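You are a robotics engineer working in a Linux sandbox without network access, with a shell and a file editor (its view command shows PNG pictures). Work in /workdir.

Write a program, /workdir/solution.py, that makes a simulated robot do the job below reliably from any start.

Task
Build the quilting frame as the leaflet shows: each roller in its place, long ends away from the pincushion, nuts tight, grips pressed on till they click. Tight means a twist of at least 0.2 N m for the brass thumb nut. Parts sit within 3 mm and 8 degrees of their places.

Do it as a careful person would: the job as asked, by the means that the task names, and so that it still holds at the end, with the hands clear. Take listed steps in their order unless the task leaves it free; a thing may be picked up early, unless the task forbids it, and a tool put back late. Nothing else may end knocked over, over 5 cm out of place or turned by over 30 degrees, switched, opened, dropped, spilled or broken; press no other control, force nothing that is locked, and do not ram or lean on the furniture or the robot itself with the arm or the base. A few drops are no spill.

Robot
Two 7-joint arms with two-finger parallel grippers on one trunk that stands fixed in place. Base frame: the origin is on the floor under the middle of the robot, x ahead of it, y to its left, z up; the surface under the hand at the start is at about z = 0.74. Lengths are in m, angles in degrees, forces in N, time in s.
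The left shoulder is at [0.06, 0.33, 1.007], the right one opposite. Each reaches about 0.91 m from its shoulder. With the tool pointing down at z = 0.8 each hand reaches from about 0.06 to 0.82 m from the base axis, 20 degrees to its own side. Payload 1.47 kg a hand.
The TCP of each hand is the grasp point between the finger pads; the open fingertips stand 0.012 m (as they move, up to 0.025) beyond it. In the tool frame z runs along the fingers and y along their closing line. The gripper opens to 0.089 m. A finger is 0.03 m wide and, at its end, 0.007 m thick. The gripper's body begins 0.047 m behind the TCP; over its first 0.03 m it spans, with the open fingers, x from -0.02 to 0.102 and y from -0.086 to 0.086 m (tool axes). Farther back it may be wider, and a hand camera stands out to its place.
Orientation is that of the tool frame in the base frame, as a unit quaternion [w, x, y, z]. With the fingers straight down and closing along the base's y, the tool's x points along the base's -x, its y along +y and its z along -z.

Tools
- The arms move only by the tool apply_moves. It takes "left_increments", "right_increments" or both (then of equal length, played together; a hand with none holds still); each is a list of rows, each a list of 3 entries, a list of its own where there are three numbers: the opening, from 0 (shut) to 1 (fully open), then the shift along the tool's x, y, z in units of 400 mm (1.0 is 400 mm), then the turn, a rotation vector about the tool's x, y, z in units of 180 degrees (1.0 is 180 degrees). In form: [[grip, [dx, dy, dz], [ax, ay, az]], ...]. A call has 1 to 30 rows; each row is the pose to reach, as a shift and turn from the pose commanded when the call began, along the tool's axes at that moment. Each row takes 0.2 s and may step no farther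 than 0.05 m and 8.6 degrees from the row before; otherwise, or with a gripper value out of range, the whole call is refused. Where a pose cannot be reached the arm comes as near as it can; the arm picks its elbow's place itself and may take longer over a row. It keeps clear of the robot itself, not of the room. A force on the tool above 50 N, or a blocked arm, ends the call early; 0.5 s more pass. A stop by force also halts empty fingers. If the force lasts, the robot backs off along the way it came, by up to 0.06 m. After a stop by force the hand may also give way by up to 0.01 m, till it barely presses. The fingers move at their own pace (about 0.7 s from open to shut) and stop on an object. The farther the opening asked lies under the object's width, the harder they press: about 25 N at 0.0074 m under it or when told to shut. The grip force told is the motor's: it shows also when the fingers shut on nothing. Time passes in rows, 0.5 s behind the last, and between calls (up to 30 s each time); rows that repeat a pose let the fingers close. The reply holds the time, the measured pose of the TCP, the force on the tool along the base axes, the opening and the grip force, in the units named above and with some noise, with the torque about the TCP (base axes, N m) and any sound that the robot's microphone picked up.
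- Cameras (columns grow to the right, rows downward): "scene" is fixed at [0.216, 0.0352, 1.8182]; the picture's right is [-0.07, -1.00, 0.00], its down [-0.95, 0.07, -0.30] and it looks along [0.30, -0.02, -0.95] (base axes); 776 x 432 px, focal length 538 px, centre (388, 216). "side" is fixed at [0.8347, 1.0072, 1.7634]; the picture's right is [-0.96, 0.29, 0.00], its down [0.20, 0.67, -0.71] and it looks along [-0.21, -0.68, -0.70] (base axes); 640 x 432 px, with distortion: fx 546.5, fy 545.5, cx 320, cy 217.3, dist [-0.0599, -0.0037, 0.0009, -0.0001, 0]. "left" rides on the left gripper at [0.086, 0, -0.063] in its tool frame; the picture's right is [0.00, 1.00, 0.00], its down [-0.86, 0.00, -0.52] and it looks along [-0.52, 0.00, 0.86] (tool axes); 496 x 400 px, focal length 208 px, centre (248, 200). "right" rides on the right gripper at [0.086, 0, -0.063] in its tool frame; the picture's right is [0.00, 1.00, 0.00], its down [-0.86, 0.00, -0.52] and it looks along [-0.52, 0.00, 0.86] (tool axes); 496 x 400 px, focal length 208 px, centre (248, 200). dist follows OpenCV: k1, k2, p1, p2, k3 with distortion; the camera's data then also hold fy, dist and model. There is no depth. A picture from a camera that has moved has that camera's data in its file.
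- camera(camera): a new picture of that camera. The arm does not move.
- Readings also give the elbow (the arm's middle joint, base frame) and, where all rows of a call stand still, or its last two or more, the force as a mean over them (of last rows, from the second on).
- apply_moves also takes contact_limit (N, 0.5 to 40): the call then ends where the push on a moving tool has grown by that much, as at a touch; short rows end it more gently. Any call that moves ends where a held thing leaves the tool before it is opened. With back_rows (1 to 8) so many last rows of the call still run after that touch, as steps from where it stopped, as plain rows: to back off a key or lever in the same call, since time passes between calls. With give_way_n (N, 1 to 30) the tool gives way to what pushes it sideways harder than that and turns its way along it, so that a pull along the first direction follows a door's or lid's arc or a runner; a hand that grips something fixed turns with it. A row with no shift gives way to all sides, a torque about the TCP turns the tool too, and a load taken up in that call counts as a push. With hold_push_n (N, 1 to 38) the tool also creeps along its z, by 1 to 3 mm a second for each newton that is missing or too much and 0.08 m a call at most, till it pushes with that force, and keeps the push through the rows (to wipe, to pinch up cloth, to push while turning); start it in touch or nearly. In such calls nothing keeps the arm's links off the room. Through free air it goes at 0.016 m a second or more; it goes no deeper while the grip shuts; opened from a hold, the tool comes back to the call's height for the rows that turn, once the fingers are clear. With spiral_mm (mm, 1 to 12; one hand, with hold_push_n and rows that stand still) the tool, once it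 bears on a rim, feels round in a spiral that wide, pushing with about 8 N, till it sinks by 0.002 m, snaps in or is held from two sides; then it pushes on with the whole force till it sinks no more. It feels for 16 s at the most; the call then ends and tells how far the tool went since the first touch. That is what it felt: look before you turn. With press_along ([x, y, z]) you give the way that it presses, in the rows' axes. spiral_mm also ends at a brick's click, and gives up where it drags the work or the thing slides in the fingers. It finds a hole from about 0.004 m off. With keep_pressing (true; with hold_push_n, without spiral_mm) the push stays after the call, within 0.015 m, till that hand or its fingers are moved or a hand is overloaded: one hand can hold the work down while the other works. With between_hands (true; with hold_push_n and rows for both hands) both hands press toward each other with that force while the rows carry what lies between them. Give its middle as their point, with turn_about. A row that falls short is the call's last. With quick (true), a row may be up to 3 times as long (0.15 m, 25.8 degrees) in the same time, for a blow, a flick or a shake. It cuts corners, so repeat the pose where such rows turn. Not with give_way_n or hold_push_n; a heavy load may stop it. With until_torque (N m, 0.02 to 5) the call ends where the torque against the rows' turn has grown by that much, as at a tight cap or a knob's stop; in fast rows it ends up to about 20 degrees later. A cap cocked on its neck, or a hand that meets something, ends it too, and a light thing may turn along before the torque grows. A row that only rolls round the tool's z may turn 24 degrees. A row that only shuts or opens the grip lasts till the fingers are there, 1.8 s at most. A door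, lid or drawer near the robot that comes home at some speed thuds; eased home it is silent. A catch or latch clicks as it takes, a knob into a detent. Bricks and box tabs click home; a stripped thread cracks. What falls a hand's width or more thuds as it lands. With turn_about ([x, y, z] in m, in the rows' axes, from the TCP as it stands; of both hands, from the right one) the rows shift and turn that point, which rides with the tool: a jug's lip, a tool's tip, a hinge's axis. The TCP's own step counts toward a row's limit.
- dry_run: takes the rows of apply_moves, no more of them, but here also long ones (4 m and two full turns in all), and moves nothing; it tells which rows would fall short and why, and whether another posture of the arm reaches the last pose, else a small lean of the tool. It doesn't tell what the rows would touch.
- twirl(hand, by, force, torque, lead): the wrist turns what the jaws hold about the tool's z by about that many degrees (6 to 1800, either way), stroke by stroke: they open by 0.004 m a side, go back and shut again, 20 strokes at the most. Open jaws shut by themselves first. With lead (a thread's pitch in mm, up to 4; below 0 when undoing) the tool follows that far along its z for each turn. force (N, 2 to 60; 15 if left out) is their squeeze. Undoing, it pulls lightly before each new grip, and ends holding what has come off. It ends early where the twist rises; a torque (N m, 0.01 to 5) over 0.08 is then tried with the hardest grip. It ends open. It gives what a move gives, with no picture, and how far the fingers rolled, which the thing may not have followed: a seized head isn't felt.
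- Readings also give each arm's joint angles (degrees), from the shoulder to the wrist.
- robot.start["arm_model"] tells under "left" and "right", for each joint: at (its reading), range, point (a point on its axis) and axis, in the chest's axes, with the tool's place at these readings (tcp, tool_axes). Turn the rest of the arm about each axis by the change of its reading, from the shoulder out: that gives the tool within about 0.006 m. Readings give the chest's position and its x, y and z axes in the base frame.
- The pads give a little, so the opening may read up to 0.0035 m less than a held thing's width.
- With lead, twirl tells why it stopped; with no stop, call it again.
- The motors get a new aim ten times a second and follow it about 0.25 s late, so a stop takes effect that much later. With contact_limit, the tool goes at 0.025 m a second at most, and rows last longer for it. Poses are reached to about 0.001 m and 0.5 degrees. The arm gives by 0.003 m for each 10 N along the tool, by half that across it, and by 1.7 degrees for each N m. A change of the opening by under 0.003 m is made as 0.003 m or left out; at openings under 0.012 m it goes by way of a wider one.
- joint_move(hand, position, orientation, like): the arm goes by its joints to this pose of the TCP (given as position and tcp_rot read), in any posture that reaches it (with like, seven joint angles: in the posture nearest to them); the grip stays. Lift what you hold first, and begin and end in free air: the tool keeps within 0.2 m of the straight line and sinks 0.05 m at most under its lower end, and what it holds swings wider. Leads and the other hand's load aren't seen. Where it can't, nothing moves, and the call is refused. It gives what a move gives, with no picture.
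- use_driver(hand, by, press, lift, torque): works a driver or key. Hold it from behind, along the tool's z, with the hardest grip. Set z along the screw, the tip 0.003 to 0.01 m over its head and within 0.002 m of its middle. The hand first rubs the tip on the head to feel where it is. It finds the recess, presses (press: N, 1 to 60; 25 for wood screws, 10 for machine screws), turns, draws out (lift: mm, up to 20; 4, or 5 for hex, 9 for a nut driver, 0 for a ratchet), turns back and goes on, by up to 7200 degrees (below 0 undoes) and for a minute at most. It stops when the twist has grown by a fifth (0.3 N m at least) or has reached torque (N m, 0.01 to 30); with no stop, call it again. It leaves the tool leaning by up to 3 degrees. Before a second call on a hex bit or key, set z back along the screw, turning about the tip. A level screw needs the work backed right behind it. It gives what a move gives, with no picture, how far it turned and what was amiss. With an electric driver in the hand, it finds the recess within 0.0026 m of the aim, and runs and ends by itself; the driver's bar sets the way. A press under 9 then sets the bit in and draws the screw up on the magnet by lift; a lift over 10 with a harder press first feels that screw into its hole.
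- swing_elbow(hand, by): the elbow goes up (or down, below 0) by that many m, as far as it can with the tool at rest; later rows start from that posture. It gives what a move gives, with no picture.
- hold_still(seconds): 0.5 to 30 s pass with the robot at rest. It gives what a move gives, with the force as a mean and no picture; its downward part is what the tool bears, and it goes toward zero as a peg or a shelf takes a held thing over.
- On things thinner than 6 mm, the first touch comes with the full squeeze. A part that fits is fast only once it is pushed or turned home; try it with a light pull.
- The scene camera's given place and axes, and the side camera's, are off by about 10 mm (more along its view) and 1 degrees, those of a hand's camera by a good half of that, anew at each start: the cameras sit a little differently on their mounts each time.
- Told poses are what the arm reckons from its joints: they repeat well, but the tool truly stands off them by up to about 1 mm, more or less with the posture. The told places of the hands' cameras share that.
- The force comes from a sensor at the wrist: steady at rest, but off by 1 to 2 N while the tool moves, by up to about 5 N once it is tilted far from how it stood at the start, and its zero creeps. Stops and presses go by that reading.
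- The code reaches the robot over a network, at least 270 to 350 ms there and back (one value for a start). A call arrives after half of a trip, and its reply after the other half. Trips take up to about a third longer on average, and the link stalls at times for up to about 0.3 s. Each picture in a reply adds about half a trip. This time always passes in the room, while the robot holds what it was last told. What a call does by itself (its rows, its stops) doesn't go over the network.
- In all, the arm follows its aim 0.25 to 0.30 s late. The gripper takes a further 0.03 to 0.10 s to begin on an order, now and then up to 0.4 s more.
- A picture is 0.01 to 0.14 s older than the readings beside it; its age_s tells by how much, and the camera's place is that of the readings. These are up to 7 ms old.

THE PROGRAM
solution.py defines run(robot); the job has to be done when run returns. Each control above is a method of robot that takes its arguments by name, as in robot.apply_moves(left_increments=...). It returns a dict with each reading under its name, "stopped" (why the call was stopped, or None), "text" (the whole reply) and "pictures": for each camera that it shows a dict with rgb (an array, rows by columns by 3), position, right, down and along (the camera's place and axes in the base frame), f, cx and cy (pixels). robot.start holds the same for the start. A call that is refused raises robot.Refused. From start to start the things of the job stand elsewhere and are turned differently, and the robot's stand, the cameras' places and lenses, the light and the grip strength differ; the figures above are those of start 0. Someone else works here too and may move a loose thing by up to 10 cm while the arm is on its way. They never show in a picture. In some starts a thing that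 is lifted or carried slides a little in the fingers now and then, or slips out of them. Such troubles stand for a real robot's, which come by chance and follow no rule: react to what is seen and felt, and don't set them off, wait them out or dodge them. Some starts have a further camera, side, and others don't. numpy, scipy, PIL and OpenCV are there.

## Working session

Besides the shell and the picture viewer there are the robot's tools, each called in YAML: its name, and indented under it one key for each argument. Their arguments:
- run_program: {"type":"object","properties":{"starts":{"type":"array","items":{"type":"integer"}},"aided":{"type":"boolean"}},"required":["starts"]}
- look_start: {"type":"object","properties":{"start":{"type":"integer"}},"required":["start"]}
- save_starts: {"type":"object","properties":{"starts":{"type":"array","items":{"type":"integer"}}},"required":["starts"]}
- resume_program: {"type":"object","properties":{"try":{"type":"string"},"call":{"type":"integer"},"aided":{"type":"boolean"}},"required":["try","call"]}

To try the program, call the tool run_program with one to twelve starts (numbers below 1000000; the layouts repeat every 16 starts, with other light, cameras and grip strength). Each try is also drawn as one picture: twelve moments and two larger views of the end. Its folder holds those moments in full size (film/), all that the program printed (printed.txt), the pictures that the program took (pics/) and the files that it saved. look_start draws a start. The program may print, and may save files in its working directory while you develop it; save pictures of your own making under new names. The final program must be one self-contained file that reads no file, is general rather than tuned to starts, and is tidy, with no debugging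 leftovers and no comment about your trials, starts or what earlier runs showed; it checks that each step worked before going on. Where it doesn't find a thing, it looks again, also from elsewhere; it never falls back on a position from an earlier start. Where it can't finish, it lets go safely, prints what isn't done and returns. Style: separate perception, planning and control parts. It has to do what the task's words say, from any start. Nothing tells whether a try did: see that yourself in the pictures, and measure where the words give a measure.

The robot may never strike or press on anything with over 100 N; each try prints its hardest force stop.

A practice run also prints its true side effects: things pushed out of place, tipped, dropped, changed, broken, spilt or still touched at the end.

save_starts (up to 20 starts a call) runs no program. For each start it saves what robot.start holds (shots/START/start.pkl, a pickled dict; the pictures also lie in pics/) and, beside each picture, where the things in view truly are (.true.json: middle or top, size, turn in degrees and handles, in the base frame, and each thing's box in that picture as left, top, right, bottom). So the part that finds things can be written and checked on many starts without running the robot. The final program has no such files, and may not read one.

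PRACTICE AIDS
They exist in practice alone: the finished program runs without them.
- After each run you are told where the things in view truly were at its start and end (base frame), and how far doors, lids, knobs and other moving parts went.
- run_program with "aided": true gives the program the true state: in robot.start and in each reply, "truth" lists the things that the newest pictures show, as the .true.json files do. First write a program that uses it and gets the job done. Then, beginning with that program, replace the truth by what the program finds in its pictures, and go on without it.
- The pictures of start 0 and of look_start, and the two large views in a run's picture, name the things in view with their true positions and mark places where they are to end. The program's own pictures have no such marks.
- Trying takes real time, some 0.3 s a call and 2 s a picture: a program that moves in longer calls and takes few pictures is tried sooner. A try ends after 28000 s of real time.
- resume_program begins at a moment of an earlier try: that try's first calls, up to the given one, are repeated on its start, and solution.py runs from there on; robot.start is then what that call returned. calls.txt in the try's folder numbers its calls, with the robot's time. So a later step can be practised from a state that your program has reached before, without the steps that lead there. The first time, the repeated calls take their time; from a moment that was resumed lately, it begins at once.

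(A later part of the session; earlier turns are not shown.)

```bash
cd /workdir; ls; ls src dev bak; wc -l src/*.py; cat dev/mk.sh; ls runs | tail -20
```

```text
__pycache__
bak
dev
pics
runs
shots
solution.py
src
start0
bak:
src_018
src_020
src_021
src_026
src_028
src_031
src_035

dev:
air.py
ba.pkl
ba.py
base0.py
bind.py
col.pkl
det.py
drill.py
drops.pkl
drops.py
dry.py
dryf.py
e30.py
e31.py
e32.py
e33.py
ed.py
ends.pkl
ends.py
ends2.py
ends3.py
ends4.py
exp1.py
exp_lib.py
felt.py
felt2.py
fing.py
fx.pkl
geo.py
heldset.pkl
heldset.py
heldtest.py
ht2.py
kin0.py
lg.sh
lib.py
meas.py
mis.py
mk.sh
mkd.sh
mkdrops.py
mont.py
mounts.pkl
pl.py
plan.py
proxy.py
short.py
slips.py
st2.py
strokes.py
t1.py
t2.py
t3.py
t4.py
t5.py
t6.py
t7.py
t8.py
tight.py
trace.py
v1.py
x.py

src:
1_geometry.py
2_models.py
3_perception.py
4_detection.py
5_kinematics.py
6_planning.py
7_arm.py
8_job.py
   257 src/1_geometry.py
   216 src/2_models.py
   206 src/3_perception.py
   478 src/4_detection.py
    94 src/5_kinematics.py
   579 src/6_planning.py
   182 src/7_arm.py
   653 src/8_job.py
  2665 total
#!/bin/bash
cd /workdir; cat src/[1-9]*.py "$@" > solution.py; python -m py_compile solution.py
031_start217
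031_start218
031_start221
031_start222
031_start224
032_start222
033_start222
034_start216
035_start227
035_start228
035_start229
035_start230
035_start233
035_start235
035_start236
035_start239
035_start240
035_start700008
035_start700013
035_start700030
```

```bash
cd /workdir; cat src/8_job.py
```

```text
class Crew:
    """Both arms, and how they get about without touching anything."""

    def __init__(self, robot, scene):
        self.scene = scene
        self.arms = left, right = Arm(robot, "left"), Arm(robot, "right")
        left.other, right.other = right, left

    def swing(self, arm, joints, pose=None):
        arm.rise()
        if not arm.held and arm.asked_opening < FULL_OPENING:
            arm.set_opening(FULL_OPENING)
        route = Room(self.scene).route(arm, joints)
        if route is None:
            raise Setback(f"the {arm.side} arm has no clear way")
        for via in route[:-1]:
            arm.swing_to(via)
        arm.swing_to(joints, pose)

    def go_home(self, arm):
        if np.abs(arm.joints - arm.home).max() > 8:
            self.swing(arm, arm.home)

    def travel(self, arm, pose, joints):
        if not arm.other.engaged:
            self.go_home(arm.other)
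        with contextlib.suppress(Refusal):
            return self.swing(arm, joints, pose)
        try:
            self.go_home(arm)
            self.swing(arm, joints, pose)
        except Refusal:
            arm.refused.append(joints)
            raise

    def look_at(self, point, toward=0, height=0.25, arms=None):
        """Brings the arm that gets there best over a point, and gives that arm."""
        room = Room(self.scene)
        plans = {arm: plan_look(room, arm, point, toward, height) for arm in arms or self.arms}
        arm = min(plans, key=lambda arm: plans[arm][0])
        if plans[arm][0] >= IMPOSSIBLE:
            raise Setback("no camera gets over a place")
        self.travel(arm, *plans[arm][1:])
        return arm

    def come_clear(self):
        """Frees the hands from whatever they were at, and lifts them."""
        for arm in self.arms:
            arm.engaged = False
            arm.loosen()
            arm.rise()


class Scout:
    """Takes the hand cameras to where things can be seen."""

    def __init__(self, robot, crew):
        self.crew, self.scene = crew, crew.scene
        self.pictures = {arm: [dict(robot.start["pictures"][arm.side], tcp=arm.tcp)] for arm in crew.arms}
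        self.angles = itertools.cycle((0, 50, -50, 20, 85, -25, -85))  # headings to look from

    def calibrated_views(self):
        for arm, pictures in self.pictures.items():
            arm.mount = calibrate_mount(pictures)
        return [View(picture, arm.mount, FULL_OPENING, arm.side) for arm, pictures in self.pictures.items() for picture in pictures[1:]]

    def first_picture(self, arm, pose):
        """Takes a picture from high up. The right elbow, which may be near a wall, is drawn in before the hand turns."""
        drawn_in = [make_pose(pose[:3, 3] + (0.04, 0.04, 0), arm.pose[:3, :3])] if arm.side == "right" else []
        for target in drawn_in + [pose]:
            with contextlib.suppress(Setback):
                arm.swing_to(first_posture(arm, target), target)
        self.pictures[arm].append(arm.picture())

    def survey(self):
        """Finds how the cameras sit, then the mat, the base and the loose parts."""
        scene, (left, right) = self.scene, self.crew.arms
        for ahead, height, tilt in ((0.42, 1.05, 31), (0.46, 1.14, 31), (0.40, 1.12, 20), (0.48, 1.08, 38)):
            for arm, y in ((left, 0.28), (right, -0.20)):
                self.first_picture(arm, make_pose((ahead, y, height), tool_rotation(0, tilt)))
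            views = self.calibrated_views()
            if scene.find_mat(views) and scene.find_base(views):
                break
        else:
            raise Setback("the mat and the base are not to be seen")
        for arm in (right, left):
            arm.home = plan_home(Room(scene), arm)
        for arm, y in ((left, 0.33), (left, 0.12), (right, -0.10), (right, -0.31)):
            with contextlib.suppress(Setback):
                self.pictures[arm].append(self.crew.look_at(carry(scene.mat, (-0.15, y, 0)), arms=[arm]).picture())
        views = self.calibrated_views()
        scene.find_mat(views)
        scene.find_base(views)
        scene.find_parts(views)

    def search(self, kinds, everywhere):
        """Looks where a part was last seen, or all over the table, till no part of these kinds is missing."""
        scene, views = self.scene, []
        start = scene.mat[:3, 3] if scene.last_seen is None else scene.last_seen
        spots = [carry(scene.mat, (x, y, 0)) for x in (-0.15, 0.04) for y in (0.38, 0.13, -0.13, -0.38)]
        spots = sorted(spots, key=lambda spot: norm(spot - start)) * everywhere
        for point in [start] * 2 * (scene.last_seen is not None) + spots:
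            if all(scene.missing(kind) <= 0 for kind in kinds):
                break
            with contextlib.suppress(Setback):
                views = [self.crew.look_at(point * (1, 1, 0) + MAT * Z, next(self.angles)).look()] + views[:2]
                scene.track_frame(views[0])
                scene.forget_moved(views[0])
                scene.find_parts(views)
                if CHEEKS in kinds and scene.missing(CHEEKS) > 0:
                    scene.find_by_outline(views[0], CHEEKS)
        scene.last_seen = None

    def find_frame(self):
        """Makes sure of where the frame stands, from high up."""
        scene, views = self.scene, []
        for y, toward in ((0, 0), (0.1, 30), (-0.1, -30)):
            views.append(self.crew.look_at(scene.base[:3, 3] + (-0.06, y, 0), toward, 0.36).look())
            if scene.track_frame(views[-1]) or scene.find_base(views):
                return
        raise Setback("the base is not to be seen")

    def inspect(self, seat, allowed):
        """How far short of its seat a part is at the least, as seen from up to three sides; None if it is not there."""
        heights = []
        for toward in (0, 70, -70):
            with contextlib.suppress(Setback):
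                point = carry(self.scene.base, seat.pose[:3, 3])
                view = self.crew.look_at(point - turn(Z, toward) @ X * 0.05, toward, 0.17).look()
                self.scene.track_frame(view)
                height = self.scene.height_over_seat(view, seat)
                heights += [] if height is None else [height]
            if heights and min(heights) <= allowed:
                break
        return min(heights, default=None)

    def lies_reversed(self, seat):
        """Whether a seated roller has its long end toward the ring, as seen from up to three sides."""
        scene, evidence = self.scene, 0
        for toward in (0, 180, 90):
            with contextlib.suppress(Setback):
                view = self.crew.look_at(carry(scene.base, seat.pose[:3, 3]), wrap(heading(scene.base[:3, 0]) + toward), 0.22).look()
                scene.track_frame(view, [(seat.kind.shape, scene.base @ seat.pose)])
                evidence += long_end_evidence([view], scene.base @ seat.pose)
            if evidence > 0:
                break
        return evidence < -2


class Porter:
    """Takes parts from the table and sets them down on it."""

    def __init__(self, crew):
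        self.crew, self.scene = crew, crew.scene
        self.origins = []  # where the held part came from, if it can go back there

    def sight_part(self, transfer):
        """Looks at a part from far and from near, and gives the transfer as it has to be for what was seen."""
        scene, arm, part, pick = self.scene, transfer.arm, transfer.part, transfer.pick
        self.crew.travel(arm, pick.above, pick.joints)
        far = arm.look()
        scene.forget_moved(far)
        scene.find_parts([far])
        if part not in scene.loose:
            raise Setback(f"a {part.kind.name} is not where it was")
        clearance = Room(scene).lifts([pick.tool], hand_points(FULL_OPENING))[0, -1] + 0.012
        arm.move(shifted(pick.tool, np.clip(clearance, 0.045, pick.above[2, 3] - pick.tool[2, 3]) * Z), wait=2)
        others = [other for other in scene.loose if other is not part]
        seen = Examination(scene, [arm.look(), far], part.kind.upright, part.middle(), others).best(heading(part.pose[:3, 0]), part)
        if seen is None or seen.score < STILL_THERE:
            scene.loose.remove(part)
            raise Setback(f"a {part.kind.name} is not where it was")
        part.kind, part.pose = seen.kind, seen.pose
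        revised = plan_transfer(Room(scene, part), [arm], part, transfer.goal, keep=pick.tool)
        if revised is None or revised.cost > transfer.cost + 20 or np.any(np.greater(gap(revised.pick.tool, pick.tool), (0.025, 25))):
            raise Setback(f"a {part.kind.name} lies otherwise than it seemed")
        return revised

    @staticmethod
    def close_on(arm, kind, opening):
        """Shuts the fingers, and opens them again if what they find is not as wide as the part."""
        arm.set_opening(0)
        found = abs(arm.opening - kind.width + 0.001) < 0.004
        if not found:
            arm.set_opening(max(opening, arm.opening + 0.006))
        return found

    def grasp(self, transfer):
        """Comes down round a part and closes on it. A touch does no harm if the pads are deep enough by then."""
        arm, part, pick = transfer.arm, transfer.part, transfer.pick
        arm.move(make_pose((*pick.tool[:2, 3], arm.pose[2, 3]), pick.tool[:3, :3]), opening=pick.opening, wait=2)
        if arm.move(pick.tool, step=0.005, contact_limit=4):
            if arm.pose[2, 3] - pick.tool[2, 3] > max(0.003, part.kind.depth - pick.raised - 0.001):
                raise Setback(f"the hand met something over a {part.kind.name}")
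            arm.shift(0.001 * Z)
        hold = inverse(arm.pose) @ pick.tool @ pick.hold
        hold[1, 3] = 0
        self.scene.loose.remove(part)
        if not self.close_on(arm, part.kind, pick.opening):
            raise Setback(f"the hand did not close on a {part.kind.name}")
        arm.held = Part(part.kind, hold)

    def take(self, transfer):
        """Takes a part and lifts it. Gives the visit with which it is to be put at its goal."""
        arm, self.scene.last_seen = transfer.arm, transfer.part.middle()
        try:
            transfer = self.sight_part(transfer)
            self.grasp(transfer)
        except Setback:
            self.scene.misses.append(transfer.pick.tool)
            raise
        on_frame = self.scene.ground(transfer.part.middle()) > MAT
        self.origins = [] if on_frame else [transfer.part.pose]
        if on_frame:
            arm.rise()
        else:
            arm.move(shifted(arm.pose, 0.008 * Z), *plan_lift(Room(self.scene), arm))
        if not arm.held:
            self.scene.loose.append(transfer.part)
            raise Setback(f"a {transfer.part.kind.name} is stuck")
        return transfer.place

    def drag(self, drag):
        """Presses the shut fingertips lightly on a part and draws it along. Where it ends up has to be seen."""
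        arm, tool = drag.arm, drag.pick.tool
        self.crew.travel(arm, drag.pick.above, drag.pick.joints)
        self.scene.loose.remove(drag.part)
        self.scene.last_seen = drag.part.middle()
        arm.move(shifted(tool, 0.025 * Z), opening=0, wait=3)
        if not arm.move(shifted(tool, -0.006 * Z), step=0.002, contact_limit=2) or arm.pose[2, 3] > tool[2, 3] + 0.010:
            raise Setback(f"the fingertips did not find a {drag.part.kind.name}")
        arm.wipe(drag.goal.pose[:3, 3] - drag.part.pose[:3, 3], 3)
        arm.rise()

    def set_down(self, arm, goal, place):
        """Puts the held part on a free spot of the mat."""
        kind = arm.held.kind
        self.crew.travel(arm, place.above, place.joints)
        view = arm.look()
        arm.held.pose = held_pose(view, arm.held)
        self.scene.forget_moved(view, arm.held)
        tool = shifted(aligned(arm.pose, arm.held, goal.pose), place.raised * Z)
        arm.move(shifted(tool, 0.05 * Z))
        if arm.move(shifted(tool, -0.001 * Z), step=0.005, contact_limit=3) and arm.pose[2, 3] > tool[2, 3] + 0.009:
            self.scene.misses.append(tool)
            self.origins = []
            raise Setback(f"the spot for a {kind.name} is not free")
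        self.scene.loose.append(Part(kind, goal.pose))
        arm.let_go()

    def put_away(self, arm):
        """Sets the held part down on a free spot that is easy to get at."""
        plan = plan_put_away(Room(self.scene), arm, self.origins)
        if plan is None:
            raise Setback(f"there is no free spot for a {arm.held.kind.name}")
        self.set_down(arm, *plan)

    def hand_over(self, arm, giving):
        """Holds a fallen part out to the other hand, which takes it the right way up and sets it down."""
        other, taking, (kind, frame) = arm.other, giving.onward, arm.held.kind.fallen
        self.crew.travel(arm, giving.tool, giving.joints)
        arm.engaged = True
        self.crew.travel(other, taking.above, taking.joints)
        arm.held.pose = held_pose(arm.look(), arm.held)
        pose = arm.pose @ arm.held.pose @ frame
        tool = shifted(taking.tool, carry(pose, (held_at(kind, taking.hold), 0, 0)) - carry(taking.tool @ taking.hold, (held_at(kind, taking.hold), 0, 0)))
        other.move(tool @ make_pose(-0.04 * Z), opening=taking.opening)
        if other.move(tool, step=0.005, contact_limit=4) or not self.close_on(other, kind, taking.opening):
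            other.move(taking.above)
            raise Setback(f"the {kind.name} was not handed over")
        other.held, arm.held, arm.engaged = Part(kind, inverse(other.pose) @ pose), None, False
        arm.set_opening(giving.opening)
        arm.shift(-HANDOVER_STAND_OFF * arm.pose[:3, 2])
        self.put_away(other)


class TapPattern:
    """Offsets on a square grid, the likeliest first. The aim is less sure, by a stretch, along the line of sight."""

    def __init__(self, pitch, stretch, count):
        self.untried = list(pitch * np.array(list(itertools.product(range(-6, 7), repeat=2))))
        self.stretch, self.count = stretch, count
        self.tried, self.heights = [], []

    def note(self, height):
        """Takes down where the last tap ended."""
        self.heights.append(height)

    def centre(self):
        """A tap that sank a little deeper than most has met the hole's edge, so the search goes on round it."""
        sank = self.heights and min(self.heights) < np.median(self.heights) - 0.0006
        return self.tried[int(np.argmin(self.heights))] if sank else 0

    def __iter__(self):
        for _ in range(self.count):
            distances = np.linalg.norm((np.array(self.untried) - self.centre()) / (self.stretch, 1), axis=1)
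            self.tried.append(self.untried.pop(int(distances.argmin())))
            yield self.tried[-1]


class Fitter:
    """Puts held parts on the frame."""

    def __init__(self, crew, scout):
        self.crew, self.scout, self.scene = crew, scout, crew.scene

    def aim(self, arm, seat):
        """Sees the held part and its seat in one picture, and gives the tool's pose with the part on the seat."""
< truncated lines 311-349 >
...nd
        arm.move(make_pose((*tool[:2, 3], arm.pose[2, 3]), tool[:3, :3]), step=0.01)
        if kind in ROLLERS + (PINCUSHION,):
            if arm.move(shifted(tool, (seat.entry + 0.016) * Z), step=0.005, wait=2, contact_limit=4):
                raise Setback(f"the {kind.name} met something on its way down")
            tool = self.aim(arm, seat)
        arm.move(shifted(tool, (seat.entry + 0.005) * Z), step=0.005, contact_limit=3)
        if kind in ROLLERS:
            tool = self.feel_in(arm, tool, Z, seat.entry, seat.entry - 0.001, TapPattern(0.0015, 2, 21))
        elif kind is PINCUSHION:
            tool = self.feel_in(arm, tool, Z, seat.entry, 0.0015, TapPattern(0.0025, 1.5, 13))
        else:
            tool = self.feel_in(arm, tool, Z, seat.entry, min(0.010, seat.entry - 0.009), TapPattern(0.0012, 1.8, 33))
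        raised = Room(self.scene).squeeze([tool], kind.width + 0.006)[0][0]
        self.slide_home(arm, shifted(tool, (seat.drop if kind is NUTS else min(raised, seat.drop)) * Z))
        arm.let_go()

    @contextlib.contextmanager
    def backed(self, arm, seat, way):
        """Has the other hand stand behind the short end of the roller that a grip goes on."""
        other, arm.engaged = arm.other, True
        backstop = plan_backstop(Room(self.scene), other, self.scene.base @ make_pose((ROLLER_X, seat.pose[1, 3], AXLE_Z)))
        if backstop is None:
            raise Setback("no hand can back the roller")
        self.crew.travel(other, backstop.above, backstop.joints)
        other.set_opening(0)
        other.move(shifted(backstop.tool, 0.03 * Z))
        try:
            if other.move(backstop.tool, step=0.005, contact_limit=4):
                raise Setback("the hand met something behind the roller")
            if not other.shift(0.022 * way, step=0.0015, contact_limit=2):
                raise Setback("the hand did not find the roller's short end")
            yield
        finally:
            arm.engaged = False
            other.shift(-0.012 * way, step=0.005)
            other.rise()

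    def press_on(self, arm, seat, tool, way):
        """Presses a grip on its axle till it clicks, and lets it go."""
        with self.backed(arm, seat, way):
            ready = shifted(tool, (seat.entry + 0.018) * way)
            arm.move(make_pose((*ready[:2, 3], arm.pose[2, 3]), ready[:3, :3]))
            if arm.move(ready, step=0.005, wait=2, contact_limit=4):
                raise Setback("the grip met something on its way down")
            tool = self.aim(arm, seat)
            arm.move(shifted(tool, (seat.entry + 0.005) * way), step=0.005, contact_limit=3)
            self.feel_in(arm, tool, way, seat.entry, 0.007, TapPattern(0.0014, 2.1, 37))
            try:
                if not any(arm.press(way, force) for force in (22, 28, 33)):
                    print("A grip was pressed on without a click being heard.")
            finally:
                arm.let_go(way)

    def plan(self, arm, seat):
        place = plan_place(Room(self.scene), arm, arm.held, seat_goal(self.scene, seat))
        if place is None:
            raise Setback(f"the {seat.kind.name} cannot be put on as it is held")
        return place

    def bring(self, arm, seat, place, way):
        """Takes the held part over its seat and aims. If either has shifted, the hand comes to it anew."""
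        for _ in range(3):
            self.crew.travel(arm, place.above, place.joints)
            arm.move(first_look(place.tool, arm.held, way), step=0.005, wait=3, contact_limit=4)
            try:
                tool = self.aim(arm, seat)
                if np.all(np.less(gap(tool, place.tool), (0.02, 8))):
                    return tool
            except FrameLost:
                self.scout.find_frame()
            place = self.plan(arm, seat)
        raise Setback(f"the {seat.kind.name} does not line up with its seat")

    def check(self, arm, seat):
        """Sees that a part is on its seat. One that hangs above it or lies the wrong way round counts as loose again."""
        scene, allowed = self.scene, 0.015 if seat.kind is NUTS else 0.005
        view = arm.look()
        scene.track_frame(view, [(seat.kind.shape, scene.base @ seat.pose)])
        height = scene.height_over_seat(view, seat)
        if height is None or height > allowed:
            height = self.scout.inspect(seat, allowed)
        if height is None:
            scene.last_seen = carry(scene.base, seat.pose[:3, 3])
            raise Setback(f"the {seat.kind.name} is not on its seat")
        if height > allowed and seat.kind is not GRIPS:
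            scene.loose.append(Part(seat.kind, shifted(scene.base @ seat.pose, height * Z)))
            raise Setback(f"the {seat.kind.name} hangs above its seat")
        if seat.kind in ROLLERS and self.scout.lies_reversed(seat):
            scene.loose.append(Part(seat.kind, scene.base @ seat.pose @ END_FOR_END))
            raise Setback(f"the {seat.kind.name} lies the wrong way round")
        scene.filled.append(seat)

    def fit(self, arm, seat, place):
        """Puts the held part on its seat, with a fresh look and plan after a setback, and checks that it is there."""
        for _ in range(2):
            way = self.scene.base[:3, :3] @ seat.pose[:3, 2]
            tool = self.bring(arm, seat, place, way)
            try:
                self.press_on(arm, seat, tool, way) if seat.kind is GRIPS else self.lower_on(arm, seat, tool)
            except Setback as setback:
                print(f"Setback: {setback}.")
                self.crew.come_clear()
            if not arm.held:
                return self.check(arm, seat)
            place = self.plan(arm, seat)
        raise Setback(f"the {seat.kind.name} has to be taken anew")


class NutRunner:
    """Runs a nut down its stud, stroke by stroke, till it bears the twist that is asked for."""
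    PITCH, TIGHT, MOST_TURNS = 0.001, 0.22, 10

    def __init__(self, crew, seat):
        self.crew, self.scene, self.seat = crew, crew.scene, seat
        self.nut = self.seat_point() + NUT_START * Z
        self.strokes = plan_strokes(Room(self.scene, seat), crew.arms, self.seat_point())
        if self.strokes is None:
            raise Setback("no hand can turn a nut")
        self.arm, self.toward = self.strokes.arm, self.strokes.middle

    def seat_point(self):
        return carry(self.scene.base, self.seat.pose[:3, 3])

    def pose(self, toward, rise=0.0):
        """The pads stay down by the bar: from there they reach the nut all along its way."""
        return stroke_pose(np.r_[self.nut[:2], self.seat_point()[2] + self.PITCH / 2 + rise], toward, self.strokes.tilt)

    def swivel(self, end, opening, pause, rise=0.0, lead=0.0, **options):
        """Waits so many rows for the fingers, and then turns about the stud. Tells whether a twist ended the turn.

        A leaning hand strays from the stud if it turns fast, and would drag the frame along.
        """
        start, step = self.toward, 20 if self.strokes.tilt == 0 else 12 if opening else 6.5
        headings = np.linspace(start, end, 2 + int(abs(end - start) / step))
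        rows = [self.pose(toward, rise + lead * (toward - start) / 360) for toward in headings]
        stopped = self.arm.play(rows[:1] * pause + rows[1:], opening, quick=step > 8, **options)
        self.toward = end + wrap(heading(np.cross(self.arm.pose[:3, 1], -Z)) - end)
        return stopped

    def swivel_back(self, rise=0.0, height_spread=0.002):
        """Turns the open hand back to where a stroke begins, and sees the nut from both ends of the way."""
        self.swivel(self.toward, STROKE_OPENING, 3, rise)
        views = [self.arm.look()]
        self.swivel(self.strokes.first, STROKE_OPENING, 0, rise)
        self.arm.play([self.arm.pose] * 2)
        self.nut = locate_nut(views + [self.arm.look()], self.nut, height_spread)

    def approach(self):
        """Brings the open fingers down round the nut."""
        arm, strokes, rise = self.arm, self.strokes, 0.026
        above = travel_pose(self.pose(self.toward))
        cost, joints = Room(self.scene).posture(arm, above, strokes.joints, 30)
        self.crew.travel(arm, above, joints if cost < IMPOSSIBLE else strokes.joints)
        arm.move(self.pose(self.toward, rise), opening=STROKE_OPENING, wait=2)
        if not self.scene.track_frame(arm.look()):
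            raise FrameLost("the base is not where it was")
        self.nut = self.seat_point() + NUT_START * Z
        self.swivel(max(strokes.last, strokes.first - 90), STROKE_OPENING, 0, rise)
        self.swivel_back(rise, 0.004)
        self.nut[2] = min(self.nut[2], self.seat_point()[2] + NUT_START)
        arm.move(self.pose(self.toward, rise))
        if arm.move(self.pose(self.toward), step=0.005, contact_limit=4) and gap(arm.pose, self.pose(self.toward))[0] > 0.003:
            raise Setback("the hand met something at a nut")

    def stroke(self):
        """Turns the nut once. If that draws the hand aside, it did not turn about the stud, and the next stroke does better."""
        twisted = self.swivel(self.strokes.last, 0, 3, lead=self.PITCH, until_torque=self.TIGHT)
        begin, end = (turn(Z, toward) @ X for toward in (self.strokes.first, self.toward))
        aside = (self.arm.tcp - self.arm.pose[:3, 3]) @ (begin - end) / max(1, norm(begin - end) ** 2)
        self.nut += (aside - np.clip(aside, -0.0006, 0.0006)) * begin
        return twisted, self.strokes.first - self.toward

    def run_down(self):
        """Turns till the twist has ended a stroke with the nut down on the bar, and then a fresh stroke as it begins.

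        Every few strokes it looks where the nut is.
        """
        lowest, turns, seated = self.seat_point()[2], 0, False
        for count in range(int(self.MOST_TURNS * 360 / (self.strokes.first - self.strokes.last))):
            twisted, angle = self.stroke()
            if twisted and seated and angle < 60:
                return
            turns += angle / 360
            self.nut[2] = max(self.nut[2] - self.PITCH * angle / 360, lowest)
            if count % 4 and not twisted:
                self.swivel(self.strokes.first, STROKE_OPENING, 2)
            else:
                self.swivel_back()
            seated |= twisted and (self.nut[2] < lowest + 0.0025 or turns * self.PITCH > NUT_START)
        raise Setback("a nut does not come tight")

    def run(self):
        """Does the nut up. The last stroke goes on while the pads slip, which gives it all the twist that they can."""
        self.approach()
        self.run_down()
        self.swivel(max(self.strokes.last, self.toward - 60), 0, 1)
        self.swivel(self.toward, STROKE_OPENING, 4)
        self.arm.shift(0.03 * Z, step=0.01, wait=2)
        self.scene.track_frame(self.arm.look())


class Job:
    """Does the steps of the leaflet in their order."""

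    def __init__(self, robot):
        self.scene, self.steps = Scene(), leaflet_steps()
        self.crew = Crew(robot, self.scene)
        self.scout = Scout(robot, self.crew)
        self.porter, self.fitter = Porter(self.crew), Fitter(self.crew, self.scout)
        self.tight = []  # the seats of the nuts that are done up

    def open_seats(self, seats):
        return [seat for seat in seats if seat not in self.scene.filled]

    def persist(self, action, done, patience):
        """Repeats an action till something is done, and tells whether it is."""
        setback = None
        while patience > 0 and not done():
            patience -= 0.5
            try:
                if setback:
                    self.recover(setback)
                setback = None
                action()
            except Setback as trouble:
                print(f"Setback: {trouble}.")
                setback, patience = trouble, patience - trouble.gravity
        return done()

    def recover(self, setback):
        """Frees and empties the hands, and makes sure of what a setback has put in doubt."""
        if isinstance(setback, Slip):
            self.scene.last_seen = setback.point
        self.empty_hands()
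        if isinstance(setback, FrameLost):
            self.scout.find_frame()

    def empty_hands(self):
        self.crew.come_clear()
        for arm in self.crew.arms:
            if arm.held:
                self.porter.put_away(arm)

    def next_transfer(self, seats):
        """Plans the next transfer, and looks for parts as far as it has to. What cannot be taken is looked at afresh."""
        scene, kinds = self.scene, {seat.kind for seat in seats}
        for everywhere in (False, True):
            self.scout.search(kinds, everywhere)
            transfer = plan_next(scene, self.crew.arms, seats)
            if transfer:
                return transfer
            scene.loose = [part for part in scene.loose if part.kind.upright not in kinds]
        raise Impasse(f"no {seats[0].kind.name} can be taken")

    def move_a_part(self, seats):
        """Takes one part to one of these seats, or to a spot from which it can get there."""
        transfer = self.next_transfer(self.open_seats(seats))
        if isinstance(transfer, Drag):
            return self.porter.drag(transfer)
        arm, goal, place = transfer.arm, transfer.goal, self.porter.take(transfer)
        if place.onward:
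            self.porter.hand_over(arm, place)
        elif goal.seat:
            self.fitter.fit(arm, goal.seat, place)
        else:
            self.porter.set_down(arm, goal, place)

    def do_up(self, seat):
        NutRunner(self.crew, seat).run()
        self.tight.append(seat)

    def build(self):
        self.scout.survey()
        for seats in self.steps:
            if not self.persist(functools.partial(self.move_a_part, seats), lambda: not self.open_seats(seats), 16 + 3 * len(seats)):
                return
            for seat in seats if seats[0].kind is NUTS else ():
                if not self.persist(functools.partial(self.do_up, seat), lambda: seat in self.tight, 4):
                    self.crew.come_clear()

    def withdraw(self):
        """Lets go safely and takes the hands away."""
        if self.scene.base is not None:
            self.persist(self.empty_hands, lambda: not any(arm.held for arm in self.crew.arms), 4)
            for arm in self.crew.arms:
                with contextlib.suppress(Setback):
                    arm.loosen()
                    self.crew.go_home(arm)

    def undone(self):
        seats = [seat for seats in self.steps for seat in seats]
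        lacking = [f"a {seat.kind.name} is not on" for seat in self.open_seats(seats)]
        return lacking + ["a nut is not tight" for seat in seats if seat.kind is NUTS and seat not in self.tight]


def run(robot):
    job = Job(robot)
    try:
        job.build()
    except Setback as setback:
        print(f"The job cannot go on: {setback}.")
    finally:
        job.withdraw()
    print(f"Not done: {', '.join(job.undone())}." if job.undone() else "The frame is built.")
```

```bash
cd /workdir; cat src/1_geometry.py src/2_models.py
```

```text
"""Builds the quilting frame: legs, cheeks, rollers, top bars, nuts, grips and pincushion.

The file has five parts: geometry, the models of the parts and the hand, perception (pictures to
poses), planning (poses to grasps and arm postures) and control (moves and the steps of the job).
Lengths are in metres, angles in degrees, and poses are 4 x 4 matrices in the robot's base frame.
"""
import contextlib
import functools
import itertools
from dataclasses import dataclass, field, replace

import cv2
import numpy as np
from scipy.spatial import KDTree
from scipy.spatial.transform import Rotation

cv2.setNumThreads(1)

# ======================================================================================
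# Geometry
# ======================================================================================

X, Y, Z = np.eye(3)
ORIGIN = np.zeros(3)


def unit(v):
    v = np.asarray(v, float)
    return v / np.maximum(np.linalg.norm(v, axis=-1, keepdims=True), 1e-12)


def norm(v):
    return float(np.linalg.norm(v))


def turn(axis, degrees):
    """The rotation matrix of a turn about an axis."""
    return cv2.Rodrigues(unit(axis) * np.radians(degrees))[0]


def turn_vector(rotation):
    return Rotation.from_matrix(rotation).as_rotvec(degrees=True)


def angle_between(a, b):
    return float(np.degrees(np.arccos(np.clip(unit(a) @ unit(b), -1, 1))))


def shortest_turn(a, b):
    """The smallest rotation that takes the direction a to b."""
    axis = np.cross(a, b)
    if norm(axis) < 1e-9:
        axis = np.cross(a, X if abs(unit(a)[0]) < 0.9 else Y)
    return turn(axis, angle_between(a, b))


def heading(v):
    return float(np.degrees(np.arctan2(v[1], v[0])))


def wrap(degrees):
    return (degrees + 180) % 360 - 180


def make_pose(position=(0, 0, 0), rotation=np.eye(3)):
    pose = np.eye(4)
    pose[:3, :3], pose[:3, 3] = rotation, position
    return pose


def inverse(pose):
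    return make_pose(-pose[:3, :3].T @ pose[:3, 3], pose[:3, :3].T)


def carry(pose, points):
    """Points given in the frame of a pose, expressed in that pose's parent frame."""
    return np.asarray(points, float) @ pose[:3, :3].T + pose[:3, 3]


def shifted(pose, shift):
    return make_pose(pose[:3, 3] + shift, pose[:3, :3])


def turned(pose, rotation, about):
    return make_pose(about + rotation @ (pose[:3, 3] - about), rotation @ pose[:3, :3])


def between(a, b, share):
    """The pose at a share of the straight way from a to b."""
    twist = turn_vector(b[:3, :3] @ a[:3, :3].T)
    return make_pose(a[:3, 3] + share * (b[:3, 3] - a[:3, 3]), turn(twist, share * norm(twist)) @ a[:3, :3])


def gap(a, b):
    """The distance and the angle between two poses."""
    return norm(a[:3, 3] - b[:3, 3]), norm(turn_vector(a[:3, :3].T @ b[:3, :3]))


def nearest_on_way(poses, point):
    """The pose on the straight pieces between poses that lies nearest to a point."""
    found = []
    for a, b in zip(poses, poses[1:]):
        piece = b[:3, 3] - a[:3, 3]
        found.append(between(a, b, np.clip((point - a[:3, 3]) @ piece / max(piece @ piece, 1e-12), 0, 1)))
    return min(found, key=lambda pose: norm(pose[:3, 3] - point))


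class Solid:
    """A box, or a cylinder along one of the axes, between two corners."""

    def __init__(self, low, high, axis=None):
        self.centre = (np.array(low, float) + high) / 2
        self.half = np.abs(np.array(high, float) - low) / 2
        self.axis = axis
        self.across = [i for i in range(3) if i != axis]

    def hides(self, eye, points, skin=0.0004):
        """Whether the solid, less a thin skin, stands between the eye and each point."""
        o, d, half = eye - self.centre, points - eye + 1e-12, self.half - skin
        slabs = np.sort([(-half - o) / d, (half - o) / d], axis=0)
        near, far = slabs[0].max(-1), slabs[1].min(-1)
        if self.axis is not None:
            o, d = o[self.across], d[:, self.across]
            a, b = (d * d).sum(-1), d @ o
            root = np.sqrt(np.maximum(b * b - a * (o @ o - half[self.across[0]] ** 2), 0))
            near, far = np.maximum(near, (-b - root) / a), np.minimum(far, (-b + root) / a)
        return (near < far) & (near < 1) & (far > 0)

    def corners(self):
        """Points whose convex hull is the solid."""
        if self.axis is None:
            return self.centre + self.half * np.array(list(itertools.product((-1, 1), repeat=3)))
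        ring = circle_directions(self.axis, 20)
        return self.centre + self.half * np.r_[ring + np.eye(3)[self.axis], ring - np.eye(3)[self.axis]]

    def skin(self, spacing):
        """Points spread over the surface."""
        grid = [np.linspace(-1, 1, max(2, int(np.ceil(2 * h / spacing)) + 1)) for h in self.half]
        p = np.stack(np.meshgrid(*grid), -1).reshape(-1, 3)
        p = p[np.abs(p).max(1) == 1]
        if self.axis is not None:
            p[:, self.across] /= np.maximum(1, np.linalg.norm(p[:, self.across], axis=1, keepdims=True))
        return self.centre + self.half * p


def circle_directions(axis, count):
    a = np.linspace(0, 2 * np.pi, count, endpoint=False)
    return np.roll(np.c_[np.zeros(count), np.cos(a), np.sin(a)], axis, 1)


class Shape:
    """Solids, with the edges that show in a picture: points, tangents and the two faces that meet."""

    def __init__(self, spacing=0.002):
        self.spacing = spacing
        self.solids, self.flanks, self.balls = [], [], []
        self.edges = np.zeros((0, 4, 3))

    def _add(self, *columns):
        self.edges = np.r_[self.edges, np.stack(np.broadcast_arrays(*columns), 1)]

    def _along(self, a, b, spacing=None):
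        count = max(1, round(norm(np.subtract(b, a)) / (spacing or self.spacing)))
        return a + np.subtract(b, a) * (np.arange(count)[:, None] + 0.5) / count

    def line(self, a, b, face, other_face):
        self._add(self._along(np.array(a, float), b), unit(np.subtract(b, a)), face, other_face)
        return self

    def circle(self, centre, radius, face, hole=False):
        """The rim of a round face, or of a hole in a face."""
        out = circle_directions(int(np.argmax(np.abs(face))), max(16, round(2 * np.pi * radius / self.spacing)))
        self._add(centre + radius * out, np.cross(face, out), face, face if hole else out)
        return self

    def rod(self, centre, axis, start, end, radius, rims=(True, True), spacing=None):
        """A cylinder along a coordinate axis, from start to end on that axis."""
        along = np.eye(3)[axis]
        a, b = centre + along * start, centre + along * end
        self.solids.append(Solid(a - radius * (1 - along), b + radius * (1 - along), axis))
        self.flanks.append((self._along(a, b, spacing), along, radius))
        for point, face, shown in zip((a, b), (-along, along), rims):
            if shown:
                self.circle(point, radius, face)
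        return self

    def ball(self, centre, radius, half_height):
        """A ball that is flattened along z; a stack of discs within it stands for its bulk."""
        self.balls.append((centre, np.array([radius, radius, half_height])))
        for angle in np.radians([15, 35, 55, 75]):
            half = 0.98 * self.balls[-1][1] * (np.cos(angle), np.cos(angle), np.sin(angle))
            self.solids.append(Solid(centre - half, centre + half, 2))
        return self

    def prism(self, profile, half_width):
        """The edges of an anticlockwise (x, z) polygon that is drawn out along y."""
        corners = [np.array([x, 0, z]) for x, z in profile]
        sides = list(zip(corners, corners[1:] + corners[:1]))
        faces = [unit(np.cross(Y, b - a)) for a, b in sides]
        for k, (a, b) in enumerate(sides):
            self.line(a - half_width * Y, a + half_width * Y, faces[k], faces[k - 1])
            for side in (Y, -Y):
                self.line(a + half_width * side, b + half_width * side, faces[k], side)
        return self

    def block(self, half_length, half_width, height):
        self.solids.append(Solid((-half_length, -half_width, 0), (half_length, half_width, height)))
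        profile = [(-half_length, 0), (half_length, 0), (half_length, height), (-half_length, height)]
        return self.prism(profile, half_width)

    def include(self, other, pose):
        """Adds another shape, at a pose that keeps its axes along the axes of this one."""
        rotation = np.round(pose[:3, :3])
        self.edges = np.r_[self.edges, other.edges @ rotation.T + np.outer((1, 0, 0, 0), pose[:3, 3])]
        self.flanks += [(carry(pose, spine), rotation @ along, radius) for spine, along, radius in other.flanks]
        self.balls += [(carry(pose, centre), np.abs(rotation @ radii)) for centre, radii in other.balls]
        for solid in other.solids:
            axis = None if solid.axis is None else int(np.argmax(np.abs(rotation[:, solid.axis])))
            self.solids.append(Solid(carry(pose, solid.centre - solid.half), carry(pose, solid.centre + solid.half), axis))
        return self

    def outline(self, eye):
        """The points and tangents of the edges that can be seen from an eye in the shape's frame."""
        points, tangents, face, other_face = self.edges.transpose(1, 0, 2)
        sight = unit(eye - points)
        facing = np.maximum((sight * face).sum(1), (sight * other_face).sum(1)) > 0.03
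        points, tangents = [points[facing]], [tangents[facing]]
        for spine, along, radius in self.flanks:
            toward = eye - spine[0] - along * ((eye - spine[0]) @ along)
            c = radius / max(norm(toward), 1e-9)
            if c < 0.7:
                for side in (1, -1):
                    out = c * unit(toward) + side * np.sqrt(1 - c * c) * np.cross(along, unit(toward))
                    points.append(spine + radius * out)
                    tangents.append(np.tile(side * along, (len(spine), 1)))
        for centre, radii in self.balls:
            toward = (eye - centre) / radii
            out, c = circle_directions(2, 64) @ shortest_turn(Z, toward).T, 1 / max(norm(toward), 1)
            points.append(centre + radii * (c * unit(toward) + np.sqrt(1 - c * c) * out))
            tangents.append(unit(radii * np.cross(toward, out)))
        points, tangents = np.concatenate(points), np.concatenate(tangents)
        seen = ~self.hides(eye, points)
        return points[seen], tangents[seen]

    def hides(self, eye, points, skin=0.0004):
        hidden = np.zeros(len(points), bool)
        for solid in self.solids:
            hidden |= solid.hides(eye, points, skin)
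        return hidden

    def corners(self):
        return np.concatenate([solid.corners for solid in self.solids])

    def middle(self):
        corners = self.corners() if self.solids else self.edges[:, 0]
        return (corners.min(0) + corners.max(0)) / 2


# ======================================================================================
# Models of the hand and of the parts
# ======================================================================================

FULL_OPENING = 0.0888
DESIGN_MOUNT = make_pose((0.086, 0, -0.063), turn(Y, -31.12) @ turn(Z, 90))
# Straight stretches of the outline of one open finger, in mm in the tool frame.
FINGER_LINES = (((-12.46, 43.54, -23), (-12.46, 43.54, 6)), ((-9, 43.86, 10.06), (10.5, 43.86, 10.06)),
                ((16.07, 47, 9.66), (16.07, 50.3, 9.66)), ((17.27, 50.14, 8.5), (17.27, 50.14, -3.5)),
                ((10.11, 56.46, -8), (10.11, 56.46, -24)))


def tip_length(opening):
    """How far the fingertips stand beyond the TCP: they swing on parallel links."""
    return np.sqrt(0.055 ** 2 - (opening / 2 - 0.009) ** 2) - 0.031


def finger_solids(opening):
    """Pads, fingers and links of both sides, in the tool frame."""
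    y, z = opening / 2, tip_length(opening)
    one_side = (((-0.016, y, z - 0.017), (0.016, y + 0.007, z)),
                ((-0.016, y, z - 0.040), (0.016, y + 0.012, z - 0.017)),
                ((-0.019, y + 0.001, z - 0.055), (0.019, y + 0.027, z - 0.038)),
                ((-0.020, max(0.012, y - 0.02), -0.085), (0.020, max(0.062, y + 0.042), z - 0.055)))
    return [Solid(np.multiply(low, (1, s, 1)), np.multiply(high, (1, s, 1))) for low, high in one_side for s in (1, -1)]


HOUSING = Solid((-0.039, -0.062, -0.150), (0.039, 0.062, -0.080))
PALM_SOLIDS = (HOUSING, Solid((-0.020, -0.045, -0.085), (0.020, 0.045, -0.047)),
               Solid((-0.046, -0.046, -0.250), (0.046, 0.046, -0.150), 2),
               Solid((0.066, -0.020, -0.090), (0.106, 0.020, -0.045)),
               Solid((0.035, -0.010, -0.150), (0.095, 0.010, -0.090)),
               Solid((-0.056, -0.015, -0.117), (-0.030, 0.015, -0.078)))

TABLE, MAT = 0.740, 0.746  # heights of the two surfaces that loose parts lie on
BOARD, LEG, CHEEK, BAR, NUT, GRIP = 0.020, 0.040, 0.034, 0.012, 0.015, 0.0204  # heights of the parts
STUD_TOP = 0.122
NUT_START = 0.005  # how high over its seat a nut meets the thread
# The base's frame: its origin is under the board's middle, and x points away from the ring.
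STUD_X, STUD_Y = (-0.080, 0.140), 0.0782
RING_X = -0.130
NOTCH_PITCH, NOTCH = 0.046, 0.012
AXLE_Z = BOARD + LEG + CHEEK - NOTCH + 0.005
SHORT_END, LONG_END = 0.1225, 0.1365  # from the middle of a roller's body
END_FOR_END = make_pose(ORIGIN, turn(Z, 180))
ROLLER_X, GRIP_SOCKET, RACK_LIFT = 0.030, 0.0115, 0.008
MAT_HALF = np.array([0.163, 0.418])
BOARD_HALF = np.array([0.160, 0.095])


def base_shape():
    shape = Shape(0.003).block(*BOARD_HALF, BOARD - 0.002)
    # The board's lower edges merge with its shadow.
    shape.edges = shape.edges[shape.edges[:, 0, 2] > 0.001]
    for x, y in itertools.product(STUD_X, (STUD_Y, -STUD_Y)):
        shape.rod(np.array([x, y, 0]), 2, BOARD, STUD_TOP, 0.0028, (False, False))
    return shape.circle(np.array([RING_X, 0, BOARD + 0.0023]), 0.0252, Z)


def cheek_shape():
    ends = [0.0925] + [x + d for x in (NOTCH_PITCH, 0, -NOTCH_PITCH) for d in (NOTCH / 2, -NOTCH / 2)] + [-0.0925]
    teeth = list(zip(ends[::2], ends[1::2]))
    top = [p for a, b in teeth for p in ((a, CHEEK - NOTCH), (a, CHEEK), (b, CHEEK), (b, CHEEK - NOTCH))]
    shape = Shape().prism([(-0.0925, 0), (0.0925, 0)] + top[1:-1], 0.010)
    shape.solids = [Solid((-0.0925, -0.010, 0), (0.0925, 0.010, CHEEK - NOTCH))]
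    shape.solids += [Solid((a, -0.010, 0), (b, 0.010, CHEEK)) for a, b in teeth]
    return bored(shape, (STUD_Y, -STUD_Y), CHEEK, 0.0035)


def bored(shape, places, height, radius):
    for x in places:
        shape.circle(x * X + height * Z, radius, Z, hole=True).circle(x * X, radius, -Z, hole=True)
    return shape


def roller_shape():
    shape = Shape(0.003).rod(ORIGIN, 0, -0.089, 0.089, 0.013)
    shape.rod(ORIGIN, 0, -0.0987, -0.089, 0.012, (True, False)).rod(ORIGIN, 0, 0.089, 0.0987, 0.012, (False, True))
    return shape.rod(ORIGIN, 0, -SHORT_END, -0.0987, 0.005, (True, False)).rod(ORIGIN, 0, 0.0987, LONG_END, 0.005, (False, True))


def nut_shape():
    shape = Shape(0.0012).rod(ORIGIN, 2, 0.005, NUT, 0.0125).rod(ORIGIN, 2, 0, 0.005, 0.008, (True, False))
    return bored(shape, [0], NUT, 0.0034)


def grip_shape():
    return Shape(0.0015).rod(ORIGIN, 2, 0, 0.0172, 0.0156).rod(ORIGIN, 2, 0.0172, GRIP, 0.0134, (False, True))


def rack_shape():
    shape = Shape()
    shape.solids = [Solid((x - 0.008, -0.090, -0.021), (x + 0.008, 0.090, 0)) for x in (-0.060, 0.060)]
    return shape


@dataclass(frozen=True, eq=False)
class Rest:
    """A way for a part to lie."""
    rotation: np.ndarray
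    period: float = 360  # the turn about the vertical after which it looks the same; 0 for any turn
    handicap: float = 0.0  # by how much it has to fit a picture better than the usual way
    lift: float = 0.0  # how high over the ground something holds it
    at_step: bool = False  # only where the ground has a step
    mark: Shape = None  # an edge that has to show
    roll: float = 0  # by how much a long part has fallen over
    propped: bool = False  # on something else, and so askew


@dataclass(frozen=True, eq=False)
class Kind:
    """A kind of part. Its z axis is up as it stands, and the jaws close on it along its y axis."""
    name: str
    count: int
    shape: Shape
    colour: str
    width: float
    bite: float  # the height of the point between the pads
    depth: float  # how far the fingertips should pass that point
    rests: tuple
    long: bool = False  # long along x; the others are round about z
    coloured: slice = field(default_factory=lambda: slice(None))  # which solids have the colour
    fallen: tuple = None  # of a long part that has fallen over: its upright kind, and that kind's frame in this one

    @property
    def upright(self):
        return self.fallen[0] if self.fallen else self

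    def middle(self):
        corners = np.concatenate([solid.corners for solid in self.shape.solids[self.coloured]])
        return (corners.min(0) + corners.max(0)) / 2


@functools.lru_cache(maxsize=None)
def fallen_over(kind, roll):
    """A long part on its side or its back counts as a kind of its own, whose z axis is up again."""
    if not roll:
        return kind
    _, width, height = np.ptp(kind.shape.corners() @ turn(X, roll).T, axis=0)
    frame = make_pose(height / 2 * Z - turn(X, roll) @ kind.middle, turn(X, roll))
    return replace(kind, shape=Shape().include(kind.shape, frame), width=width, bite=0.55 * height, depth=0.007,
                   rests=(Rest(np.eye(3)),), fallen=(kind, frame))


def propped_rests(kind):
    """The ways for a long part to lie across something."""
    return [Rest(turn(Y, slope), 360, rest.handicap + 0.05, lift, roll=rest.roll, propped=True)
            for rest in kind.rests if not rest.lift and rest.roll < 180
            for slope, lift in itertools.product((0, 8, -8, 16, -16), (0, 0.02))]


STANDING, FLAT = Rest(np.eye(3), 0), Rest(np.eye(3), 180)
SOCKET = Shape(0.001).circle(ORIGIN, 0.005, -Z, hole=True)
BASE, RACK = base_shape(), rack_shape()
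RING = Solid((RING_X - 0.026, -0.026, BOARD), (RING_X + 0.026, 0.026, BOARD + 0.005), 2)
LEGS = Kind("leg", 4, bored(Shape(0.0012).rod(ORIGIN, 2, 0, LEG, 0.0108), [0], LEG, 0.0036), "walnut",
            0.0216, 0.029, 0.008, (STANDING, Rest(turn(Y, 90), 180, 0.03)))
CHEEKS = Kind("cheek", 2, cheek_shape(), "beech", 0.020, 0.018, 0.009,
              (FLAT, Rest(np.eye(3), 360, 0.04, roll=90), Rest(np.eye(3), 180, 0.10, roll=180)), long=True)
ROLLERS = tuple(Kind(f"{colour} roller", 1, roller_shape(), colour, 0.026, 0.0, 0.007,
                     (Rest(np.eye(3), lift=RACK_LIFT), Rest(np.eye(3), 360, 0.04)), long=True, coloured=slice(1))
                for colour in ("blue", "white", "green"))
BARS = Kind("bar", 2, bored(Shape().block(0.0925, 0.010, BAR), (STUD_Y, -STUD_Y), BAR, 0.0035), "walnut",
            0.020, 0.008, 0.005, (FLAT, Rest(np.eye(3), 180, 0.05, roll=90)), long=True)
NUTS = Kind("nut", 4, nut_shape(), "brass", 0.0256, 0.010, 0.007,
            (STANDING, Rest(turn(Y, 90), 360, 0.04), Rest(turn(Y, 180), 0, 0.04), Rest(turn(Y, 44), 360, 0.04),
             Rest(turn(Y, 22), 360, 0.06, at_step=True)))
GRIPS = Kind("grip", 3, grip_shape(), "black", 0.0316, 0.013, 0.006,
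             (STANDING, Rest(turn(Y, 90), 360, 0.08), Rest(turn(Y, 180), 0, -0.08, mark=SOCKET)))
PINCUSHION = Kind("pincushion", 1, Shape(0.0015).rod(ORIGIN, 2, 0, 0.0187, 0.020).ball(0.024 * Z, 0.019, 0.014), "red",
                  0.040, 0.014, 0.006, (STANDING, Rest(turn(Y, 90), 360, 0.08)), coloured=slice(1, None))
KINDS = ROLLERS + (CHEEKS, BARS, PINCUSHION, LEGS, NUTS, GRIPS)


@dataclass(frozen=True, eq=False)
class Seat:
    """The place of a part on the frame. The part goes on against its own z axis."""
    kind: Kind
    pose: np.ndarray  # in the base's frame
    entry: float  # how far short of its place the part first meets the frame
    drop: float  # how far short of its place it may be let go
    landmark: Shape  # what to aim by, in the base's frame


def studs_shape(places, above):
    shape = Shape(0.001)
    for x, y in places:
        if above < 0.095:
            shape.rod(np.array([x, y, 0]), 2, above, 0.099, 0.0025, (False, False), 0.003)
        shape.rod(np.array([x, y, 0]), 2, max(above, 0.101), STUD_TOP - 0.001, 0.003, (False, True))
    return shape


def leaflet_steps():
    """The seats of the parts, step by step as the leaflet shows them."""
    studs = list(itertools.product(STUD_X, (STUD_Y, -STUD_Y)))
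    cheek_z, bar_z, nut_z = np.cumsum([BOARD + LEG, CHEEK, BAR])

    def on_stud(kind, z, drop):
        return [Seat(kind, make_pose((x, y, z)), STUD_TOP - z, drop, studs_shape([(x, y)], max(z, 0.07))) for x, y in studs]

    def on_two_studs(kind, z, drop):
        return [Seat(kind, make_pose((x, 0, z), turn(Z, 90)), STUD_TOP - z, drop, studs_shape([(x, STUD_Y), (x, -STUD_Y)], max(z, 0.07)))
                for x in STUD_X]

    cheeks = on_two_studs(CHEEKS, cheek_z, 0.003)
    notches = Shape().include(CHEEKS.shape, cheeks[0].pose).include(CHEEKS.shape, cheeks[1].pose)
    rollers = [Seat(kind, make_pose((ROLLER_X, y, AXLE_Z)), 0.019, 0.003, notches) for kind, y in zip(ROLLERS, (NOTCH_PITCH, 0, -NOTCH_PITCH))]
    grips = [Seat(GRIPS, roller.pose @ make_pose((LONG_END - GRIP_SOCKET, 0, 0), turn(Y, 90)), GRIP_SOCKET, 0.0,
                  Shape(0.0008).rod(roller.pose[:3, 3], 0, 0.121, LONG_END, 0.005, (False, True))) for roller in rollers]
    ring = Shape(0.002).circle(np.array([RING_X, 0, BOARD + 0.0023]), 0.0252, Z)
    pincushion = Seat(PINCUSHION, make_pose((RING_X, 0, BOARD)), 0.005, 0.002, ring)
    return [on_stud(LEGS, BOARD, 0.016), cheeks, rollers, on_two_studs(BARS, bar_z, 0.007), on_stud(NUTS, nut_z, 0.007), grips, [pincushion]]
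```

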